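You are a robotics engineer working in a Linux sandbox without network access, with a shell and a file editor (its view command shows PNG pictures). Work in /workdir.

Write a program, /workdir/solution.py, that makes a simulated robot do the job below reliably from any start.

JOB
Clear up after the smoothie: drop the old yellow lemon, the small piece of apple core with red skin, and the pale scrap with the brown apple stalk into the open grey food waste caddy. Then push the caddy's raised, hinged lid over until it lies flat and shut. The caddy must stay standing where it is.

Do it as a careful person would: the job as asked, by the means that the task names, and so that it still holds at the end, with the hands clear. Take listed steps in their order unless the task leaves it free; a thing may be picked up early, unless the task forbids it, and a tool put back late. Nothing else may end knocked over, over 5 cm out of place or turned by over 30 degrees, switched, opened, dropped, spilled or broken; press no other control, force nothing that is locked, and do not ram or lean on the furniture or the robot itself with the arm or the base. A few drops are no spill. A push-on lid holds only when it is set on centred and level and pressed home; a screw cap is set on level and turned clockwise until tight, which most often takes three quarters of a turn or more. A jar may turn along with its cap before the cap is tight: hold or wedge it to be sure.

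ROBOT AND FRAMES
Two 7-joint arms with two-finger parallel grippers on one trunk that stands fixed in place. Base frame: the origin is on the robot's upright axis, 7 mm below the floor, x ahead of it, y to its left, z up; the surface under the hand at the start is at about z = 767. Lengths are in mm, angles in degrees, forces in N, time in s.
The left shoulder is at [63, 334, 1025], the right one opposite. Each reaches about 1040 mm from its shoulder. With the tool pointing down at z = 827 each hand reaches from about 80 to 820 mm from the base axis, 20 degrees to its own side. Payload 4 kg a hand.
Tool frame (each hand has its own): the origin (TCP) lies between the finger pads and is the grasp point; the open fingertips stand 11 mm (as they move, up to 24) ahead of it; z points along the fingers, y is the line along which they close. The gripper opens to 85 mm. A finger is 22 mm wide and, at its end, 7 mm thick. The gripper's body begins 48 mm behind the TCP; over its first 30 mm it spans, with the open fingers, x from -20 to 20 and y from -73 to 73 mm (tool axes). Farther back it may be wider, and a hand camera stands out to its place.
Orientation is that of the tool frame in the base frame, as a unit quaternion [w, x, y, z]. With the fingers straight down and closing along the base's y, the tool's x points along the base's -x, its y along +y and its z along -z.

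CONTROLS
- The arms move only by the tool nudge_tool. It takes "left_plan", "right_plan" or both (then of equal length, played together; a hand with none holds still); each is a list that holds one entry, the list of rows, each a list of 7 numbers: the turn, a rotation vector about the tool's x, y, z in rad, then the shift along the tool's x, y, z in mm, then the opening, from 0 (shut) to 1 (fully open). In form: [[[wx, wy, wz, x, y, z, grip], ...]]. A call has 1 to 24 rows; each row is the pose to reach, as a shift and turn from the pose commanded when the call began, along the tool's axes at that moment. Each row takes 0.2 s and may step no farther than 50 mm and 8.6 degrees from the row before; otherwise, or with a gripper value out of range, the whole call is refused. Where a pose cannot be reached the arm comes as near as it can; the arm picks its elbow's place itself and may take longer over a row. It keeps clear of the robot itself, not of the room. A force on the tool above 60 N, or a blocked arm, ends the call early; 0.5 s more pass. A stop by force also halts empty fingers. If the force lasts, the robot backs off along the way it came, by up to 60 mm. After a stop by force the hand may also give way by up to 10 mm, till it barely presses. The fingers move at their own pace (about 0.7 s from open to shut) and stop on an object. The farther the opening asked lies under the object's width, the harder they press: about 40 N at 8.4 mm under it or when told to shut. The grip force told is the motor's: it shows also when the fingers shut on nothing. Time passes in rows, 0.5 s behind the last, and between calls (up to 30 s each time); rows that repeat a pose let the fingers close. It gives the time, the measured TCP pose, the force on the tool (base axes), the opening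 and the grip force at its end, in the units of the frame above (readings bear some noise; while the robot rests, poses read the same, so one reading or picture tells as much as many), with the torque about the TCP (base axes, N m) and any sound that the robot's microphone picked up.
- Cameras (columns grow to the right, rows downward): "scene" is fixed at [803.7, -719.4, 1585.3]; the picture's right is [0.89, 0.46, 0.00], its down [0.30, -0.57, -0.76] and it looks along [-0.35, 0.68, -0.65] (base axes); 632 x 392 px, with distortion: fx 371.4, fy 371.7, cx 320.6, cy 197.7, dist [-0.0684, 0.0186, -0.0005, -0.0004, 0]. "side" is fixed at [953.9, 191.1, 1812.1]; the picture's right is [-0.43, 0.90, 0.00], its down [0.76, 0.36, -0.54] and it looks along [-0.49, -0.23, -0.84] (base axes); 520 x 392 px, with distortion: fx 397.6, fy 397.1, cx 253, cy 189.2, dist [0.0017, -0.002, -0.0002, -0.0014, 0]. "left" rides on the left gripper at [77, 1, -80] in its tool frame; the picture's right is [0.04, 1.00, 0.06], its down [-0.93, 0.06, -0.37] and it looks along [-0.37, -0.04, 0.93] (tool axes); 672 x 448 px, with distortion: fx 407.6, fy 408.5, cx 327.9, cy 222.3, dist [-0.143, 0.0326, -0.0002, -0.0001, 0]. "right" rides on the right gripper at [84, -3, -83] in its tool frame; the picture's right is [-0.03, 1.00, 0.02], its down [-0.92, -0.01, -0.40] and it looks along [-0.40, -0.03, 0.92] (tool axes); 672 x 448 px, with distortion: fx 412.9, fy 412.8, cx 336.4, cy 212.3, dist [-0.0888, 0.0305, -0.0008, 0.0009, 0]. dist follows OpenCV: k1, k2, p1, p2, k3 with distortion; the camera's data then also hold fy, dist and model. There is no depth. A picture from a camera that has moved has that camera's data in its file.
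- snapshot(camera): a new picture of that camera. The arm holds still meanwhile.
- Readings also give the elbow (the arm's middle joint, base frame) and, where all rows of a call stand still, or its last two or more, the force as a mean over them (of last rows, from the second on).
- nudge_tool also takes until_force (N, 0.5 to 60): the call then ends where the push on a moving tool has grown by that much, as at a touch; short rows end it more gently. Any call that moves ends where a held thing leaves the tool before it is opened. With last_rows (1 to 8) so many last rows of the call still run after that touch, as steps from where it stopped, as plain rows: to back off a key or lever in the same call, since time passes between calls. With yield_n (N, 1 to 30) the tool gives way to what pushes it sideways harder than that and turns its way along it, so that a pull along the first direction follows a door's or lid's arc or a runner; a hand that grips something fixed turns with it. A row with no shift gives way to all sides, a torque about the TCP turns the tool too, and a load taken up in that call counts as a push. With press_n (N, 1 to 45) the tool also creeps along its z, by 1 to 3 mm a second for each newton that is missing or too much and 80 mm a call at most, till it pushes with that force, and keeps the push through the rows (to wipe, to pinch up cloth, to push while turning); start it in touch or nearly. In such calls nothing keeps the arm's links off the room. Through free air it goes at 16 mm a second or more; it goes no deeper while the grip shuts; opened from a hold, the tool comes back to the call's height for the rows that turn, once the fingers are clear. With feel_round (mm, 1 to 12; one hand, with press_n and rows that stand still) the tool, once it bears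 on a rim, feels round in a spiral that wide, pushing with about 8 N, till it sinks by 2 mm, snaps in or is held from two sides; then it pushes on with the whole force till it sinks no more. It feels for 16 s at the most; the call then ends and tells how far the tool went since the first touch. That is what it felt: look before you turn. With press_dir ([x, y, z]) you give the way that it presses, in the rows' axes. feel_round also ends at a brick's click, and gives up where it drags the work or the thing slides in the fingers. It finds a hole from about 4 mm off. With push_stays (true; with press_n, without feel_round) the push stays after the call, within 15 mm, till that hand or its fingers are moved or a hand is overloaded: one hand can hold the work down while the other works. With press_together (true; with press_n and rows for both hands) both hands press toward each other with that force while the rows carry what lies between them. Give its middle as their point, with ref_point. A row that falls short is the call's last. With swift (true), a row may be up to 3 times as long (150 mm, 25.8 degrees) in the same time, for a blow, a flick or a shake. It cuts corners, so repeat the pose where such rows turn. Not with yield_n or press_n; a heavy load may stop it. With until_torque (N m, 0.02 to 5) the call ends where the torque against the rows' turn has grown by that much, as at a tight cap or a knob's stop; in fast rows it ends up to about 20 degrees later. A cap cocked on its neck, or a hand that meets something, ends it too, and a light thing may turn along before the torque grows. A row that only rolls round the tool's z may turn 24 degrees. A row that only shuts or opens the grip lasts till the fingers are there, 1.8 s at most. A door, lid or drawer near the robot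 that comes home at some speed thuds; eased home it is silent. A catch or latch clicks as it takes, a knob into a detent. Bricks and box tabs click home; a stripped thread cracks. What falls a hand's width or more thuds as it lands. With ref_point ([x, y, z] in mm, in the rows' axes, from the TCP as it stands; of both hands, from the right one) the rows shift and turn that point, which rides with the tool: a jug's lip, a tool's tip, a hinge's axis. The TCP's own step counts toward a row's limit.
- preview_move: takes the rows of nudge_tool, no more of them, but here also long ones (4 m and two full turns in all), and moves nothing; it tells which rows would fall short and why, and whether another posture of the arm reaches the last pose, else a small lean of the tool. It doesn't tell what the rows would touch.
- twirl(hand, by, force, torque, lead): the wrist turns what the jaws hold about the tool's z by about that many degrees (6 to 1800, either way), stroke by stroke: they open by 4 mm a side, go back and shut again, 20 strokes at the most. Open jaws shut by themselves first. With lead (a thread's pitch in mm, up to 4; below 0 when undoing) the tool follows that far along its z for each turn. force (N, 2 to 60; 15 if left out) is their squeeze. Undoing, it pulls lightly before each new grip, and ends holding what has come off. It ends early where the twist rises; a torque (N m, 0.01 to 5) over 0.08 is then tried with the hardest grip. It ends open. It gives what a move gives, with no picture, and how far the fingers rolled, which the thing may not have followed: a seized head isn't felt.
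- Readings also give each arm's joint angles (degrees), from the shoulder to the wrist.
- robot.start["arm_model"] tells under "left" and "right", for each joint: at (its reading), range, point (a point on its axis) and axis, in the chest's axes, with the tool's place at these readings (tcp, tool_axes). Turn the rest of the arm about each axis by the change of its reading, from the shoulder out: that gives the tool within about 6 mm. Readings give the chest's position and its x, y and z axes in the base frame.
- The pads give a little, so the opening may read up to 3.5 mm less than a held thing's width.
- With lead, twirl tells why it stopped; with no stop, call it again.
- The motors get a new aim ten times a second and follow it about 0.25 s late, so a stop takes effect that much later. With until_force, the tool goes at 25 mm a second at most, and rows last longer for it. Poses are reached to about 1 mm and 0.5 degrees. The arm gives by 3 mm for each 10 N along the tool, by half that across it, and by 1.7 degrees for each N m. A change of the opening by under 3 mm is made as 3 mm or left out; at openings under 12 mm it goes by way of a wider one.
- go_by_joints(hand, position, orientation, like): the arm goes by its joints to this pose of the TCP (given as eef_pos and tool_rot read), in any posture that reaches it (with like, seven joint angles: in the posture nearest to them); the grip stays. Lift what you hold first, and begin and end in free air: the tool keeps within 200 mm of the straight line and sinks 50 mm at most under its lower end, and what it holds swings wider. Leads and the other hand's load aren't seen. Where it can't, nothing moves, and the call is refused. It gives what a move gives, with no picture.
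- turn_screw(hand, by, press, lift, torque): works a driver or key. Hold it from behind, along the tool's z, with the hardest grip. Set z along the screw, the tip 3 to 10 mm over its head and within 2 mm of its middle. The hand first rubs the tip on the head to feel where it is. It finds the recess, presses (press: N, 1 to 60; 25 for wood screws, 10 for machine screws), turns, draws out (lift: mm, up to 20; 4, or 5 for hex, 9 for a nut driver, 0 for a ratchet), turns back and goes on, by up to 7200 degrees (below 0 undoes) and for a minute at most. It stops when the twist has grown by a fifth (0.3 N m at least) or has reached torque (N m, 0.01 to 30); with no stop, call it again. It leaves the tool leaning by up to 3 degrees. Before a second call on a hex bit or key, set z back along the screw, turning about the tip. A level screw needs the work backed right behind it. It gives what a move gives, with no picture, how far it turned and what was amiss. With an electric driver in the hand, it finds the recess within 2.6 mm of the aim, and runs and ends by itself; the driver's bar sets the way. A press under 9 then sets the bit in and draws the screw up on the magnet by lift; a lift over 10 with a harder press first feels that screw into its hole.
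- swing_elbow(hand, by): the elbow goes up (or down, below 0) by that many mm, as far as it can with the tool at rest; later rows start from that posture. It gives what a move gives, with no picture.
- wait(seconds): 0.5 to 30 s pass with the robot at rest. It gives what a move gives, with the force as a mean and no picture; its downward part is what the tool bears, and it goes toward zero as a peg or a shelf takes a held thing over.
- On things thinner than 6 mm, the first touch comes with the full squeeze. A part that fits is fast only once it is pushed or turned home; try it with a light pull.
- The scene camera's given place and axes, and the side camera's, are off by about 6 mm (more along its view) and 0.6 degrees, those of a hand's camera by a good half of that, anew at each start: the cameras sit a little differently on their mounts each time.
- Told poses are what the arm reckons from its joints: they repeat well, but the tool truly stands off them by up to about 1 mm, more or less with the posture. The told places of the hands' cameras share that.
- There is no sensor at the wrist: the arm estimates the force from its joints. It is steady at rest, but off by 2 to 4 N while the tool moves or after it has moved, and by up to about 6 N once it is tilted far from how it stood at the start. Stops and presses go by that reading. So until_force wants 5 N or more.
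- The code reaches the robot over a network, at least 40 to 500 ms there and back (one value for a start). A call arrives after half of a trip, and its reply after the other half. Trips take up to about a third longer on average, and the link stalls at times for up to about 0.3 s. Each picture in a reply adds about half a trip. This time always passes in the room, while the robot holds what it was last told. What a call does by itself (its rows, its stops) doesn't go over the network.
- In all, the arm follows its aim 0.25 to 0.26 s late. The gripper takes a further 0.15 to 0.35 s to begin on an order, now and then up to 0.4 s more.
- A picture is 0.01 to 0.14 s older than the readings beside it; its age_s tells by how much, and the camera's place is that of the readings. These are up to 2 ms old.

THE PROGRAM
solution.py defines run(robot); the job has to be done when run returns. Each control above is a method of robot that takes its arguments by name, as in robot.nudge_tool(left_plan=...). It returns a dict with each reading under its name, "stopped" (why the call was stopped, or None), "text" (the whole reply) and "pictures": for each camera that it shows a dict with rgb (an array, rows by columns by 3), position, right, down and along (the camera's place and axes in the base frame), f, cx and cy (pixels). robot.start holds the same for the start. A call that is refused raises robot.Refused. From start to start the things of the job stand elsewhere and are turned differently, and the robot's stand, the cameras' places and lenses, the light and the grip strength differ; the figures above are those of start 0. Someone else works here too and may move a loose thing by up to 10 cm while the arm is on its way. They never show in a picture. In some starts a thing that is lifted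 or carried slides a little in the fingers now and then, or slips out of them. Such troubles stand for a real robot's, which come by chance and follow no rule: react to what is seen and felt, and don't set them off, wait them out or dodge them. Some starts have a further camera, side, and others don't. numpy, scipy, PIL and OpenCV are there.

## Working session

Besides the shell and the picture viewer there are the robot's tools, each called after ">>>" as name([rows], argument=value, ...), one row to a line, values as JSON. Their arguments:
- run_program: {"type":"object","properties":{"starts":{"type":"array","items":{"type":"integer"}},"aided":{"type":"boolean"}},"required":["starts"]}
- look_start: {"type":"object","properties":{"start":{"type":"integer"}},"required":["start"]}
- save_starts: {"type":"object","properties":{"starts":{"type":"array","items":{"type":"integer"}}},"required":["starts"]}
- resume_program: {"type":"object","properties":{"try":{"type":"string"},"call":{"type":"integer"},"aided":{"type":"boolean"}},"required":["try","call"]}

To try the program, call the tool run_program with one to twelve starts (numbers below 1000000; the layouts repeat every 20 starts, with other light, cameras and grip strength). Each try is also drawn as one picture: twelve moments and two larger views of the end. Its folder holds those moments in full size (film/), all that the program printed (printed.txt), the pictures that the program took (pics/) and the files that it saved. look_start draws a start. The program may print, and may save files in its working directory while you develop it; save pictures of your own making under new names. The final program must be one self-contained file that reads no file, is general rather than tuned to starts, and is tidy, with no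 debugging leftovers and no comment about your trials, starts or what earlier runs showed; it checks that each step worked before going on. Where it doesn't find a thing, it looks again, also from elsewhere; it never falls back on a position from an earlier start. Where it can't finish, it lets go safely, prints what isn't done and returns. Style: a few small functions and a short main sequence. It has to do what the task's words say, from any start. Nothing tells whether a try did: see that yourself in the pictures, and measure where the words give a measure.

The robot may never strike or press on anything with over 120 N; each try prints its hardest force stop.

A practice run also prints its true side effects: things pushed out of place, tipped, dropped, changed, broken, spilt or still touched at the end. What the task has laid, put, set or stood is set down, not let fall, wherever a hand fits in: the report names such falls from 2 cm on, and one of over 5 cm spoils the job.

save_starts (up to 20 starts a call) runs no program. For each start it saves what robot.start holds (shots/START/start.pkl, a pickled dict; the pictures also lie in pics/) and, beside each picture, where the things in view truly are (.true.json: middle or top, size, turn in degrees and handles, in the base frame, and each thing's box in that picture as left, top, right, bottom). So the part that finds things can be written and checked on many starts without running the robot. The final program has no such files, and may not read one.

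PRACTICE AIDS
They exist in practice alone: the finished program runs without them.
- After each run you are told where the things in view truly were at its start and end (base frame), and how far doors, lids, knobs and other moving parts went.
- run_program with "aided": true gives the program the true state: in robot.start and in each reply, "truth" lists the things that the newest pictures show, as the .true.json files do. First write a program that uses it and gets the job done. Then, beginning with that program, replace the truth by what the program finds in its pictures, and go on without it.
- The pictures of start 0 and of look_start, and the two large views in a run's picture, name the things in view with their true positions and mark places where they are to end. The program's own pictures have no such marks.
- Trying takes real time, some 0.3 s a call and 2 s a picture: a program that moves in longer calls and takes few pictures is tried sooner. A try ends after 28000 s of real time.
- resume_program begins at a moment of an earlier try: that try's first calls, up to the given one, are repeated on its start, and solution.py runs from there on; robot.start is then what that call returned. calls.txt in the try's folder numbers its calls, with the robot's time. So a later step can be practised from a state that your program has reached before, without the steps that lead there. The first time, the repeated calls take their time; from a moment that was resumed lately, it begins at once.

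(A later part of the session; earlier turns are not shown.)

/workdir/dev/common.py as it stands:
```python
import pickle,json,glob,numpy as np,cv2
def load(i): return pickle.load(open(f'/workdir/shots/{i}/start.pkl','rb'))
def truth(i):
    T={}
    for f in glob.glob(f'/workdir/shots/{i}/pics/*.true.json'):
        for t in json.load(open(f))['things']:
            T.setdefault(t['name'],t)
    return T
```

View /workdir/dev/m0.png

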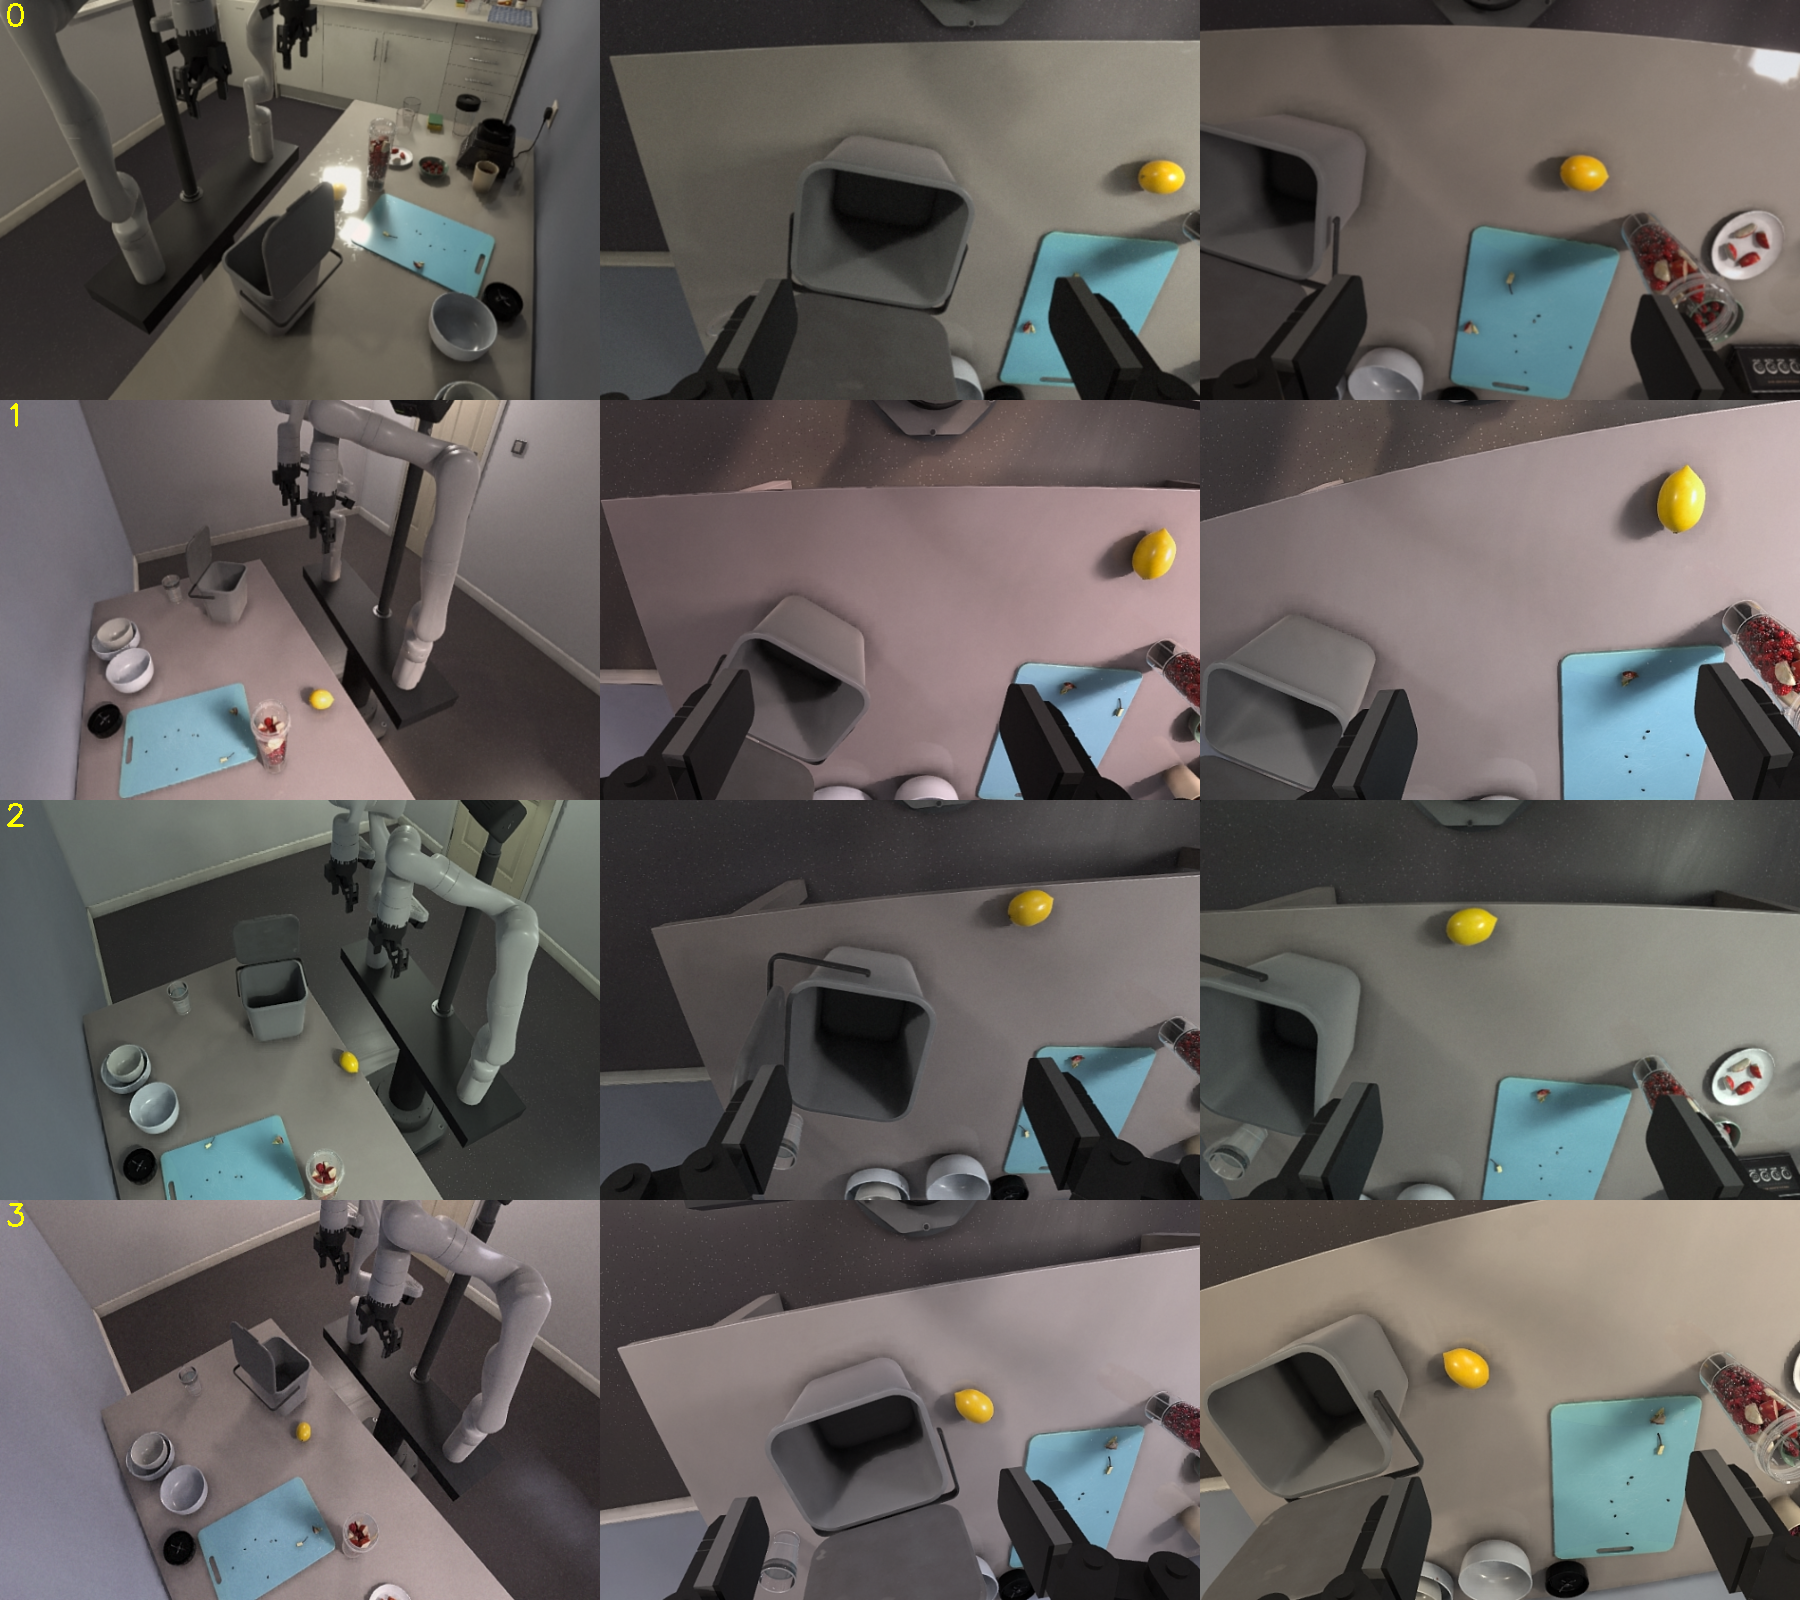

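View /workdir/dev/m1.png

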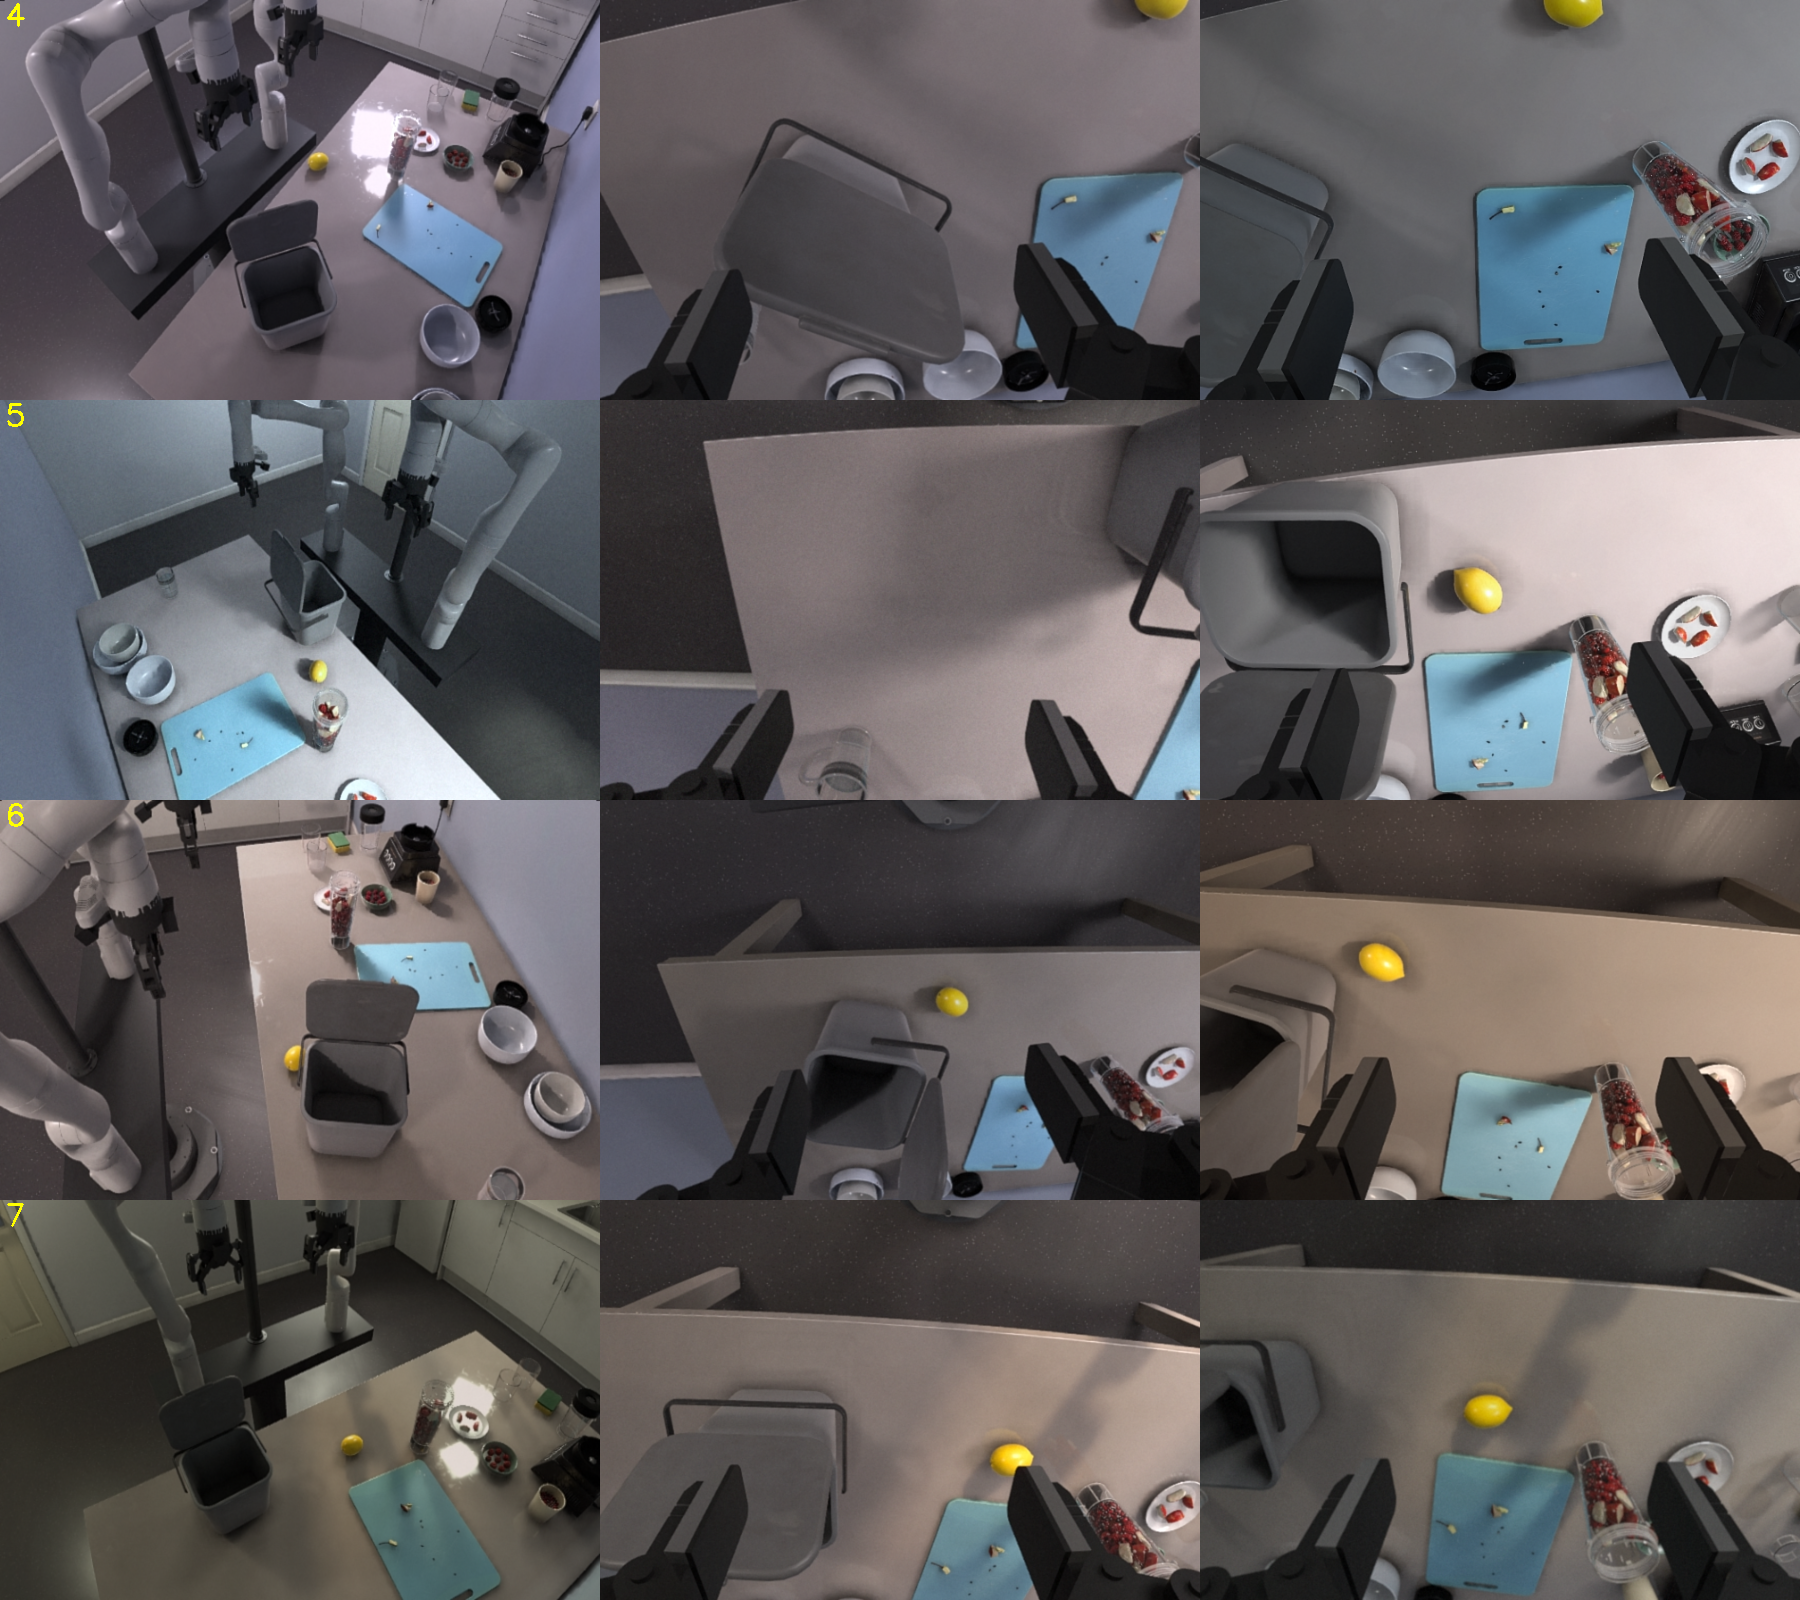

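View /workdir/dev/m2.png

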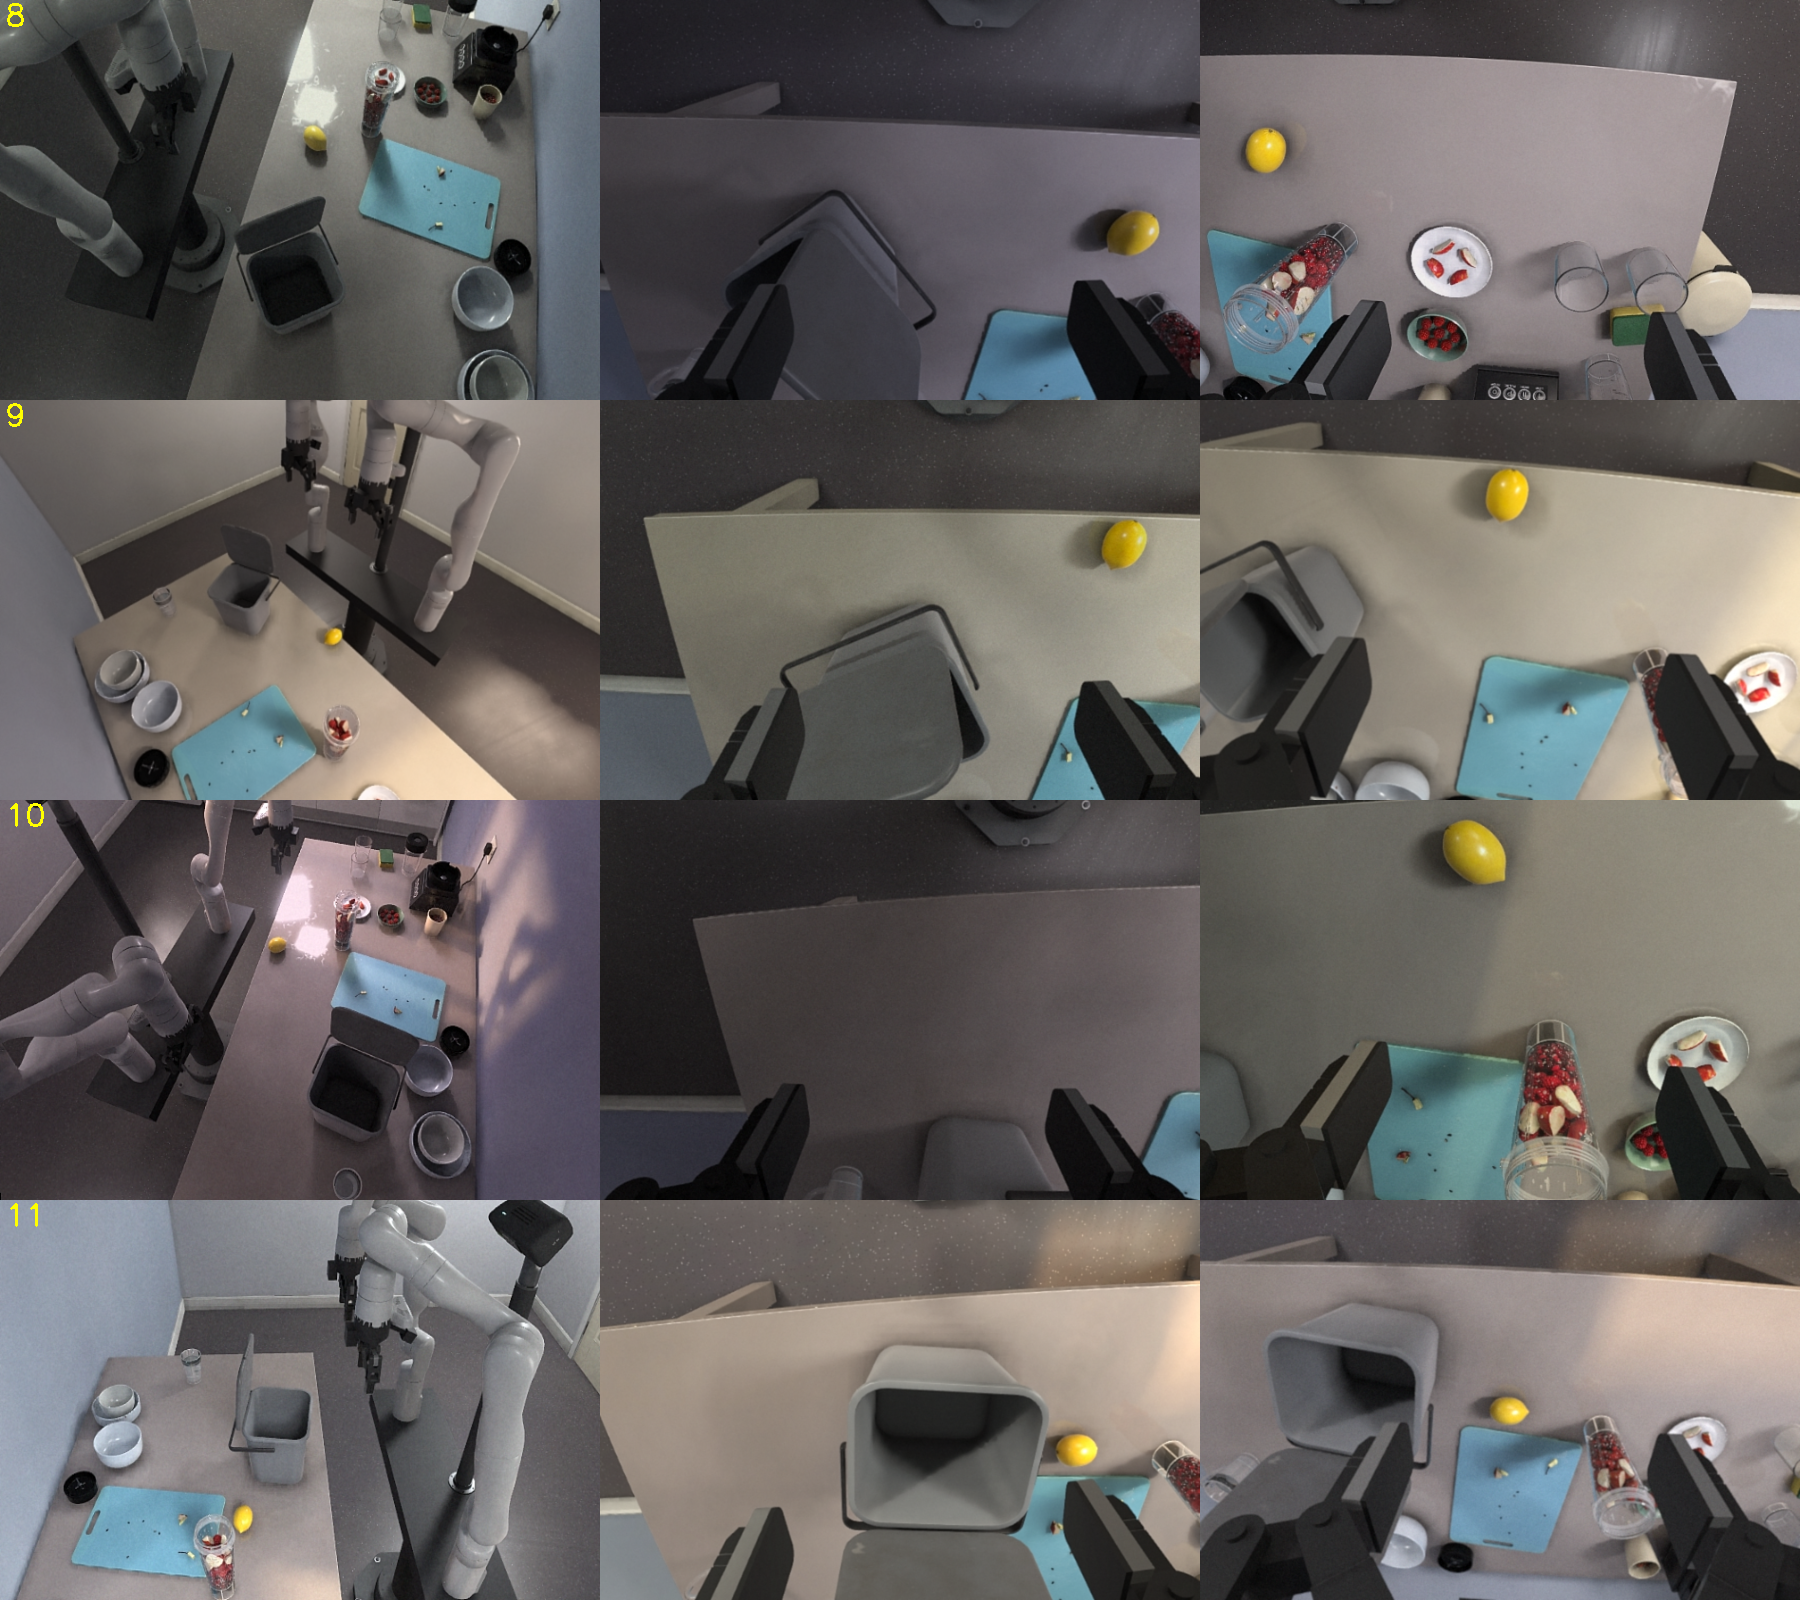

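View /workdir/dev/m3.png

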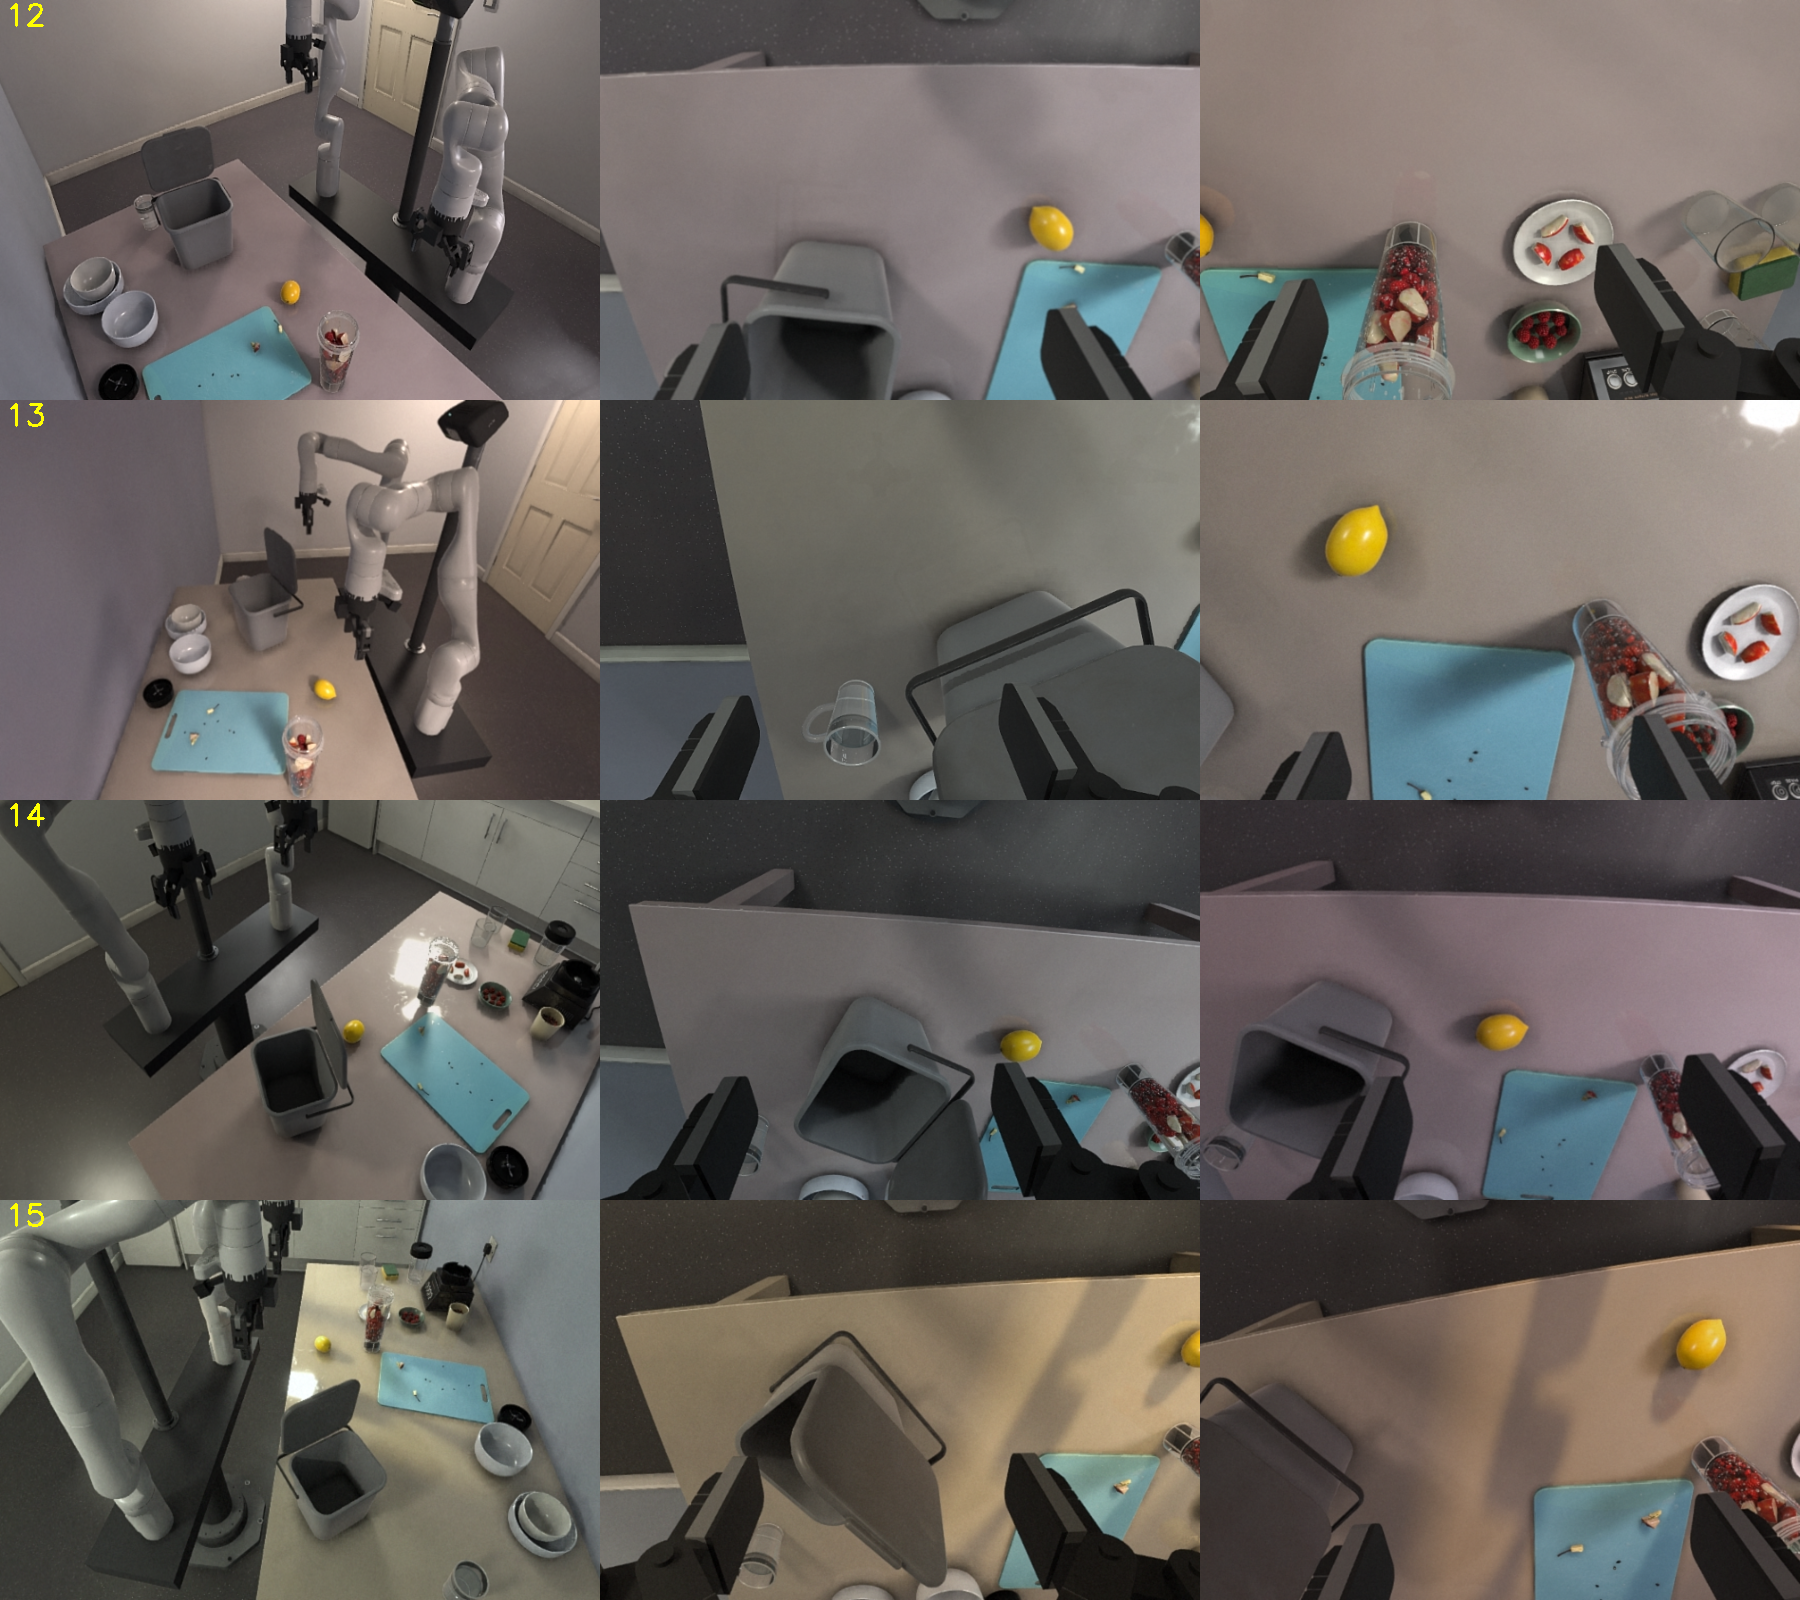

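View /workdir/dev/m4.png

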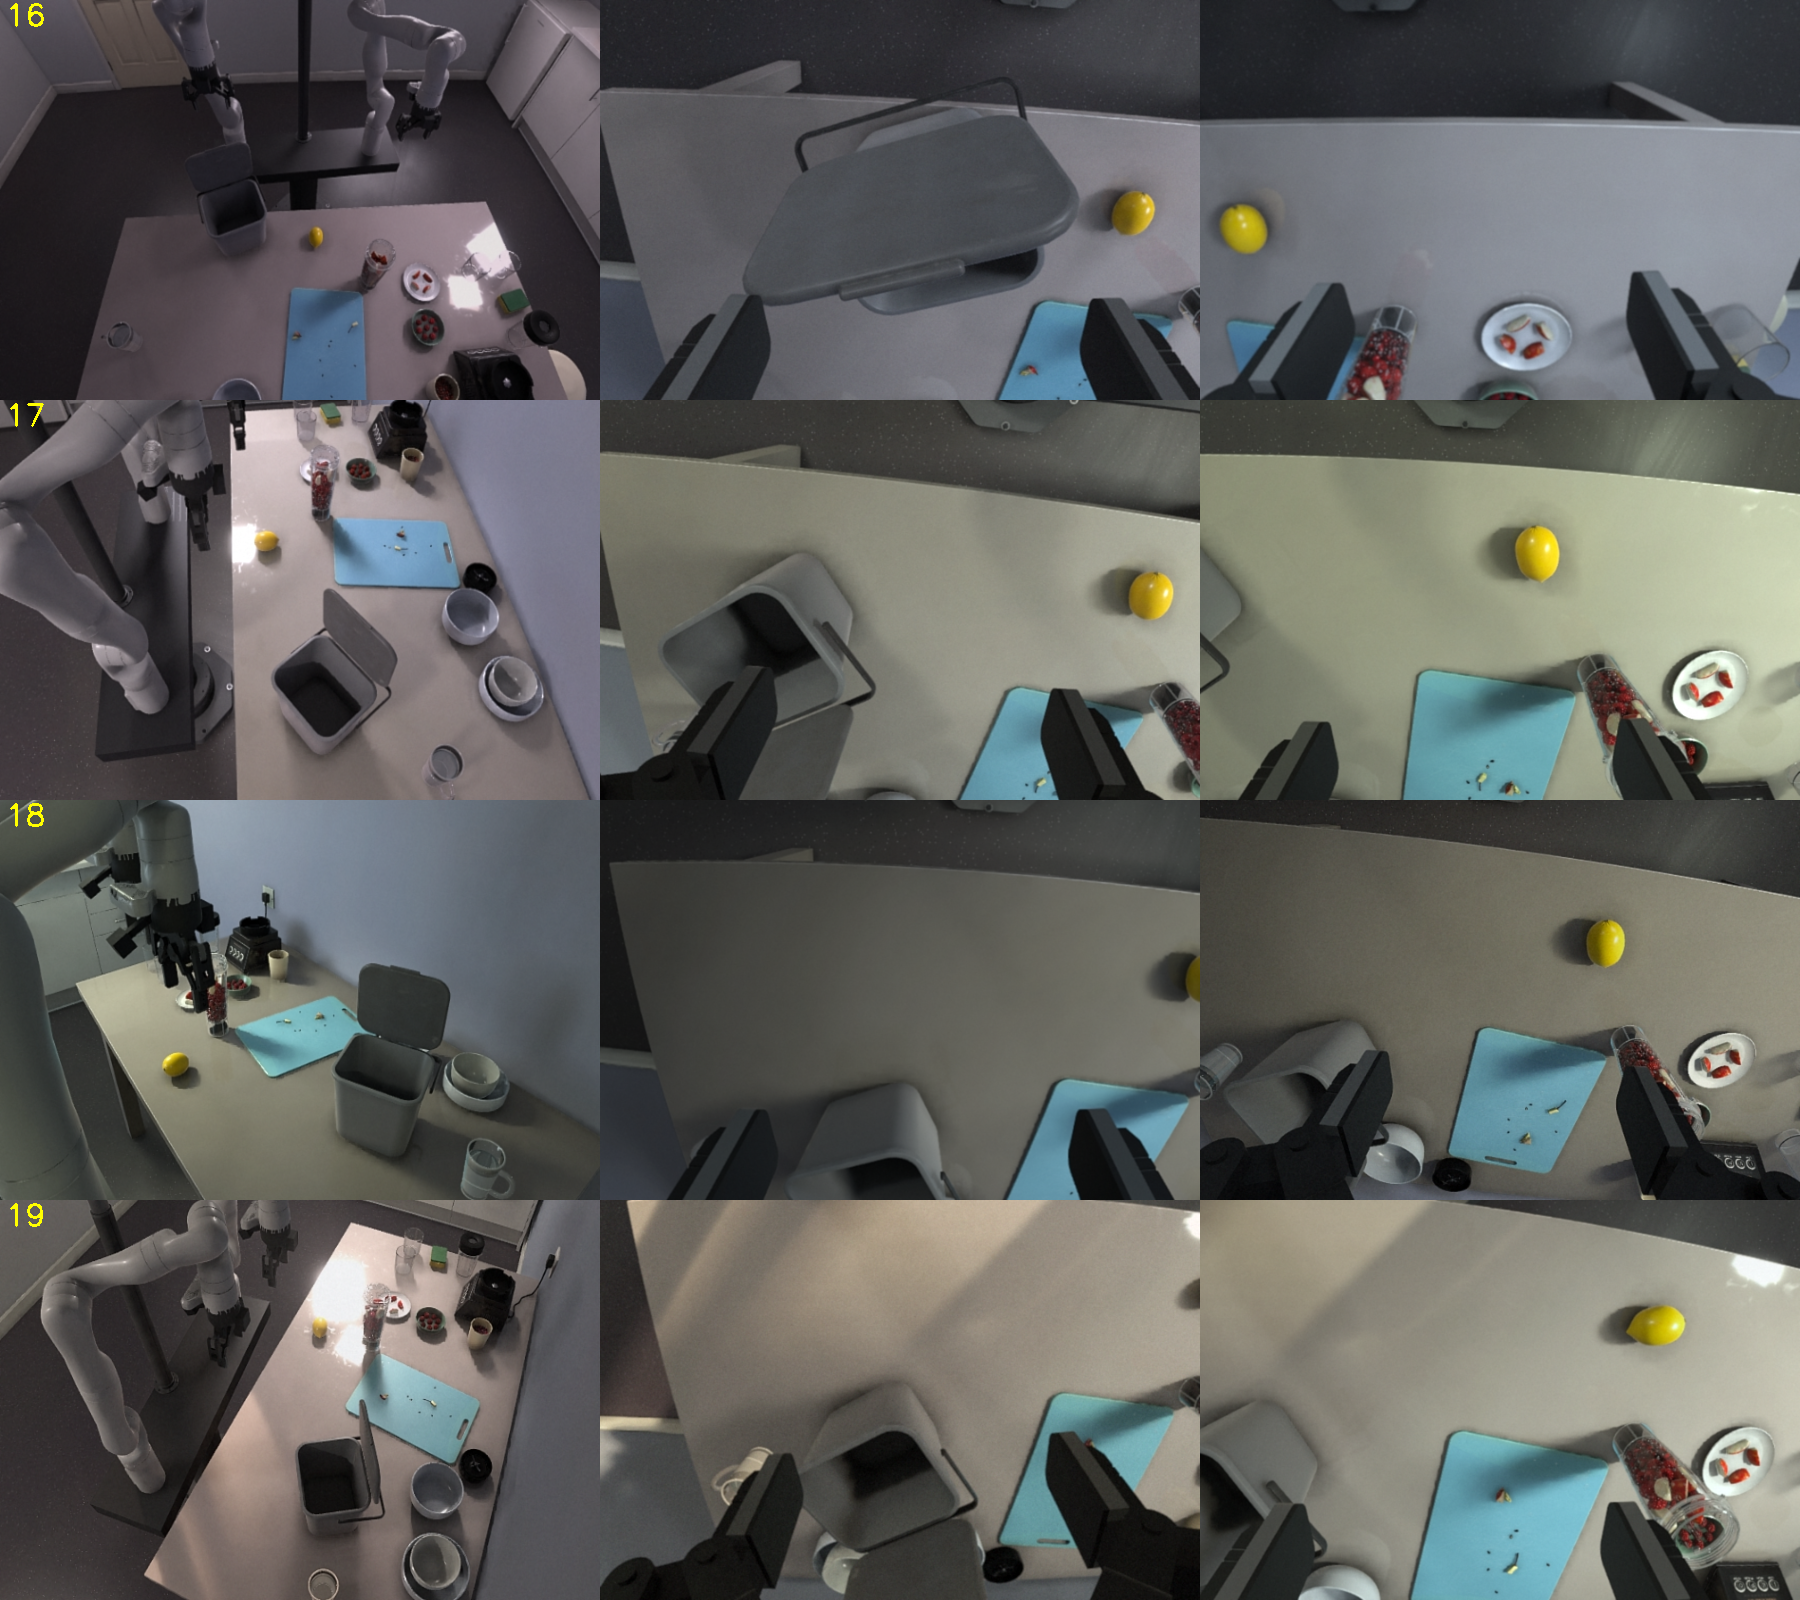

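>>> save_starts(starts=[20,21,22,23,24,25,26,27,28,29,30,31,32,33,34,35,36,37,38,39])

```text
shots/20: start.pkl, pics/000_scene.true.json, pics/000_right.true.json, pics/000_left.true.json, pics/000_side.true.json
shots/21: start.pkl, pics/000_scene.true.json, pics/000_right.true.json, pics/000_left.true.json, pics/000_side.true.json
shots/22: start.pkl, pics/000_scene.true.json, pics/000_right.true.json, pics/000_left.true.json, pics/000_side.true.json
shots/23: start.pkl, pics/000_scene.true.json, pics/000_right.true.json, pics/000_left.true.json, pics/000_side.true.json
shots/24: start.pkl, pics/000_scene.true.json, pics/000_right.true.json, pics/000_left.true.json, pics/000_side.true.json
shots/25: start.pkl, pics/000_scene.true.json, pics/000_right.true.json, pics/000_left.true.json, pics/000_side.true.json
shots/26: start.pkl, pics/000_scene.true.json, pics/000_right.true.json, pics/000_left.true.json, pics/000_side.true.json
shots/27: start.pkl, pics/000_scene.true.json, pics/000_right.true.json, pics/000_left.true.json, pics/000_side.true.json
shots/28: start.pkl, pics/000_scene.true.json, pics/000_right.true.json, pics/000_left.true.json, pics/000_side.true.json
shots/29: start.pkl, pics/000_scene.true.json, pics/000_right.true.json, pics/000_left.true.json, pics/000_side.true.json
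shots/30: start.pkl, pics/000_scene.true.json, pics/000_right.true.json, pics/000_left.true.json, pics/000_side.true.json
shots/31: start.pkl, pics/000_scene.true.json, pics/000_right.true.json, pics/000_left.true.json, pics/000_side.true.json
shots/32: start.pkl, pics/000_scene.true.json, pics/000_right.true.json, pics/000_left.true.json, pics/000_side.true.json
shots/33: start.pkl, pics/000_scene.true.json, pics/000_right.true.json, pics/000_left.true.json, pics/000_side.true.json
shots/34: start.pkl, pics/000_scene.true.json, pics/000_right.true.json, pics/000_left.true.json, pics/000_side.true.json
shots/35: start.pkl, pics/000_scene.true.json, pics/000_right.true.json, pics/000_left.true.json, pics/000_side.true.json
shots/36: start.pkl, pics/000_scene.true.json, pics/000_right.true.json, pics/000_left.true.json, pics/000_side.true.json
shots/37: start.pkl, pics/000_scene.true.json, pics/000_right.true.json, pics/000_left.true.json, pics/000_side.true.json
shots/38: start.pkl, pics/000_scene.true.json, pics/000_right.true.json, pics/000_left.true.json, pics/000_side.true.json
shots/39: start.pkl, pics/000_scene.true.json, pics/000_right.true.json, pics/000_left.true.json, pics/000_side.true.json
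```

```bash
cd /workdir/dev; python3 -c "
from common import *
for j in range(0,20,3):
  for i in (j,j+20):
    T=truth(i); s=load(i)
    print(i,len(s['pictures']),[(n[6:9],T[n]['centre'],T[n].get('yaw',T[n].get('now')),T[n].get('size',[0])[0]) for n in ['lemon','apple core scrap','apple stalk scrap','food waste caddy lid'] if n in T])
print([len(load(i)['pictures']) for i in range(40)])
"
cat > /workdir/solution.py <<'E'
import numpy as np, pickle, time
def run(robot):
    s=robot.start
    print([a for a in dir(robot) if not a.startswith('_')])
    print(s.get('truth'))
    t=time.time()
    r=robot.nudge_tool(right_plan=[[[0,0,0,-20*i,0,-10*i,1] for i in range(1,6)]])
    print(time.time()-t,r['text'],list(r['pictures']),list(r))
    t=time.time()
    r=robot.preview_move(right_plan=[[[0,0,0,-100*i,0,0,1] for i in range(1,8)]])
    print(time.time()-t,r)
    t=time.time()
    r=robot.preview_move(right_plan=[[[0,0,0,-10*i,0,0,1] for i in range(1,8)]])
    print(time.time()-t,r)
    t=time.time()
    r=robot.snapshot(camera='right')
    print(time.time()-t,r['text'],list(r['pictures']),list(r))
    t=time.time()
    r=robot.go_by_joints(hand='left',position=[450,300,1200],orientation=[0,0,1,0])
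    print(time.time()-t,r['text'],list(r['pictures']),list(r))
    r=robot.nudge_tool(left_plan=[[[0,0,0,0,0,0,0]]])
    print(r['text'])
    r=robot.snapshot(camera='left')
    r=robot.snapshot(camera='scene')
    r=robot.snapshot(camera='side')
E
```

```text
0 4 [('', [461.0, 208.0, 794.0], -98.0, 81.0), ('cor', [795.0, 35.0, 780.0], -29.0, 28.0), ('sta', [684.0, 103.0, 778.0], 100.0, 17.0), ('ast', [567.0, -268.0, 1051.0], 85.0, 0)]
20 4 [('', [461.0, 208.0, 794.0], -98.0, 81.0), ('cor', [795.0, 35.0, 780.0], -29.0, 28.0), ('sta', [684.0, 103.0, 778.0], 100.0, 17.0), ('ast', [567.0, -268.0, 1051.0], 85.0, 0)]
3 4 [('', [528.0, -33.0, 778.0], 53.0, 80.0), ('cor', [660.0, 281.0, 764.0], 80.0, 26.0), ('sta', [722.0, 288.0, 762.0], -79.0, 17.0), ('ast', [610.0, -215.0, 1043.0], 85.0, 0)]
23 4 [('', [528.0, -33.0, 778.0], 53.0, 80.0), ('cor', [660.0, 281.0, 764.0], 80.0, 26.0), ('sta', [722.0, 288.0, 762.0], -79.0, 17.0), ('ast', [610.0, -215.0, 1043.0], 85.0, 0)]
6 4 [('', [540.0, -145.0, 778.0], -132.0, 79.0), ('cor', [905.0, 43.0, 765.0], -128.0, 27.0), ('sta', [977.0, 121.0, 762.0], -76.0, 16.0), ('ast', [657.0, -248.0, 1051.0], 85.0, 0)]
26 4 [('', [540.0, -145.0, 778.0], -132.0, 79.0), ('cor', [905.0, 43.0, 765.0], -128.0, 27.0), ('sta', [977.0, 121.0, 762.0], -76.0, 16.0), ('ast', [657.0, -248.0, 1051.0], 85.0, 0)]
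9 4 [('', [421.0, 115.0, 780.0], 169.0, 80.0), ('cor', [813.0, 251.0, 766.0], -20.0, 27.0), ('sta', [835.0, 95.0, 765.0], -59.0, 18.0), ('ast', [522.0, -252.0, 1032.0], 85.0, 0)]
29 4 [('', [421.0, 115.0, 780.0], 169.0, 80.0), ('cor', [813.0, 251.0, 766.0], -20.0, 27.0), ('sta', [835.0, 95.0, 765.0], -59.0, 18.0), ('ast', [522.0, -252.0, 1032.0], 85.0, 0)]
12 4 [('', [516.0, -2.0, 797.0], 41.0, 85.0), ('cor', [701.0, 65.0, 782.0], -159.0, 27.0), ('sta', [609.0, 58.0, 780.0], -4.0, 17.0), ('ast', [618.0, -452.0, 1066.0], 85.0, 0)]
32 4 [('', [516.0, -2.0, 797.0], 41.0, 85.0), ('cor', [701.0, 65.0, 782.0], -159.0, 27.0), ('sta', [609.0, 58.0, 780.0], -4.0, 17.0), ('ast', [618.0, -452.0, 1066.0], 85.0, 0)]
15 4 [('', [442.0, 407.0, 794.0], -45.0, 82.0), ('cor', [744.0, 355.0, 780.0], 56.0, 29.0), ('sta', [802.0, 214.0, 777.0], 27.0, 17.0), ('ast', [490.0, -143.0, 1037.0], 85.0, 0)]
35 4 [('', [442.0, 407.0, 794.0], -45.0, 82.0), ('cor', [744.0, 355.0, 780.0], 56.0, 29.0), ('sta', [802.0, 214.0, 777.0], 27.0, 17.0), ('ast', [490.0, -143.0, 1037.0], 85.0, 0)]
18 4 [('', [462.0, 223.0, 790.0], -169.0, 87.0), ('cor', [946.0, 130.0, 775.0], 94.0, 28.0), ('sta', [842.0, 193.0, 773.0], -128.0, 18.0), ('ast', [827.0, -252.0, 1040.0], 85.0, 0)]
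38 4 [('', [462.0, 223.0, 790.0], -169.0, 87.0), ('cor', [946.0, 130.0, 775.0], 94.0, 28.0), ('sta', [842.0, 193.0, 773.0], -128.0, 18.0), ('ast', [827.0, -252.0, 1040.0], 85.0, 0)]
[4, 4, 4, 4, 4, 4, 4, 4, 4, 4, 4, 4, 4, 4, 4, 4, 4, 4, 4, 4, 4, 4, 4, 4, 4, 4, 4, 4, 4, 4, 4, 4, 4, 4, 4, 4, 4, 4, 4, 4]
```

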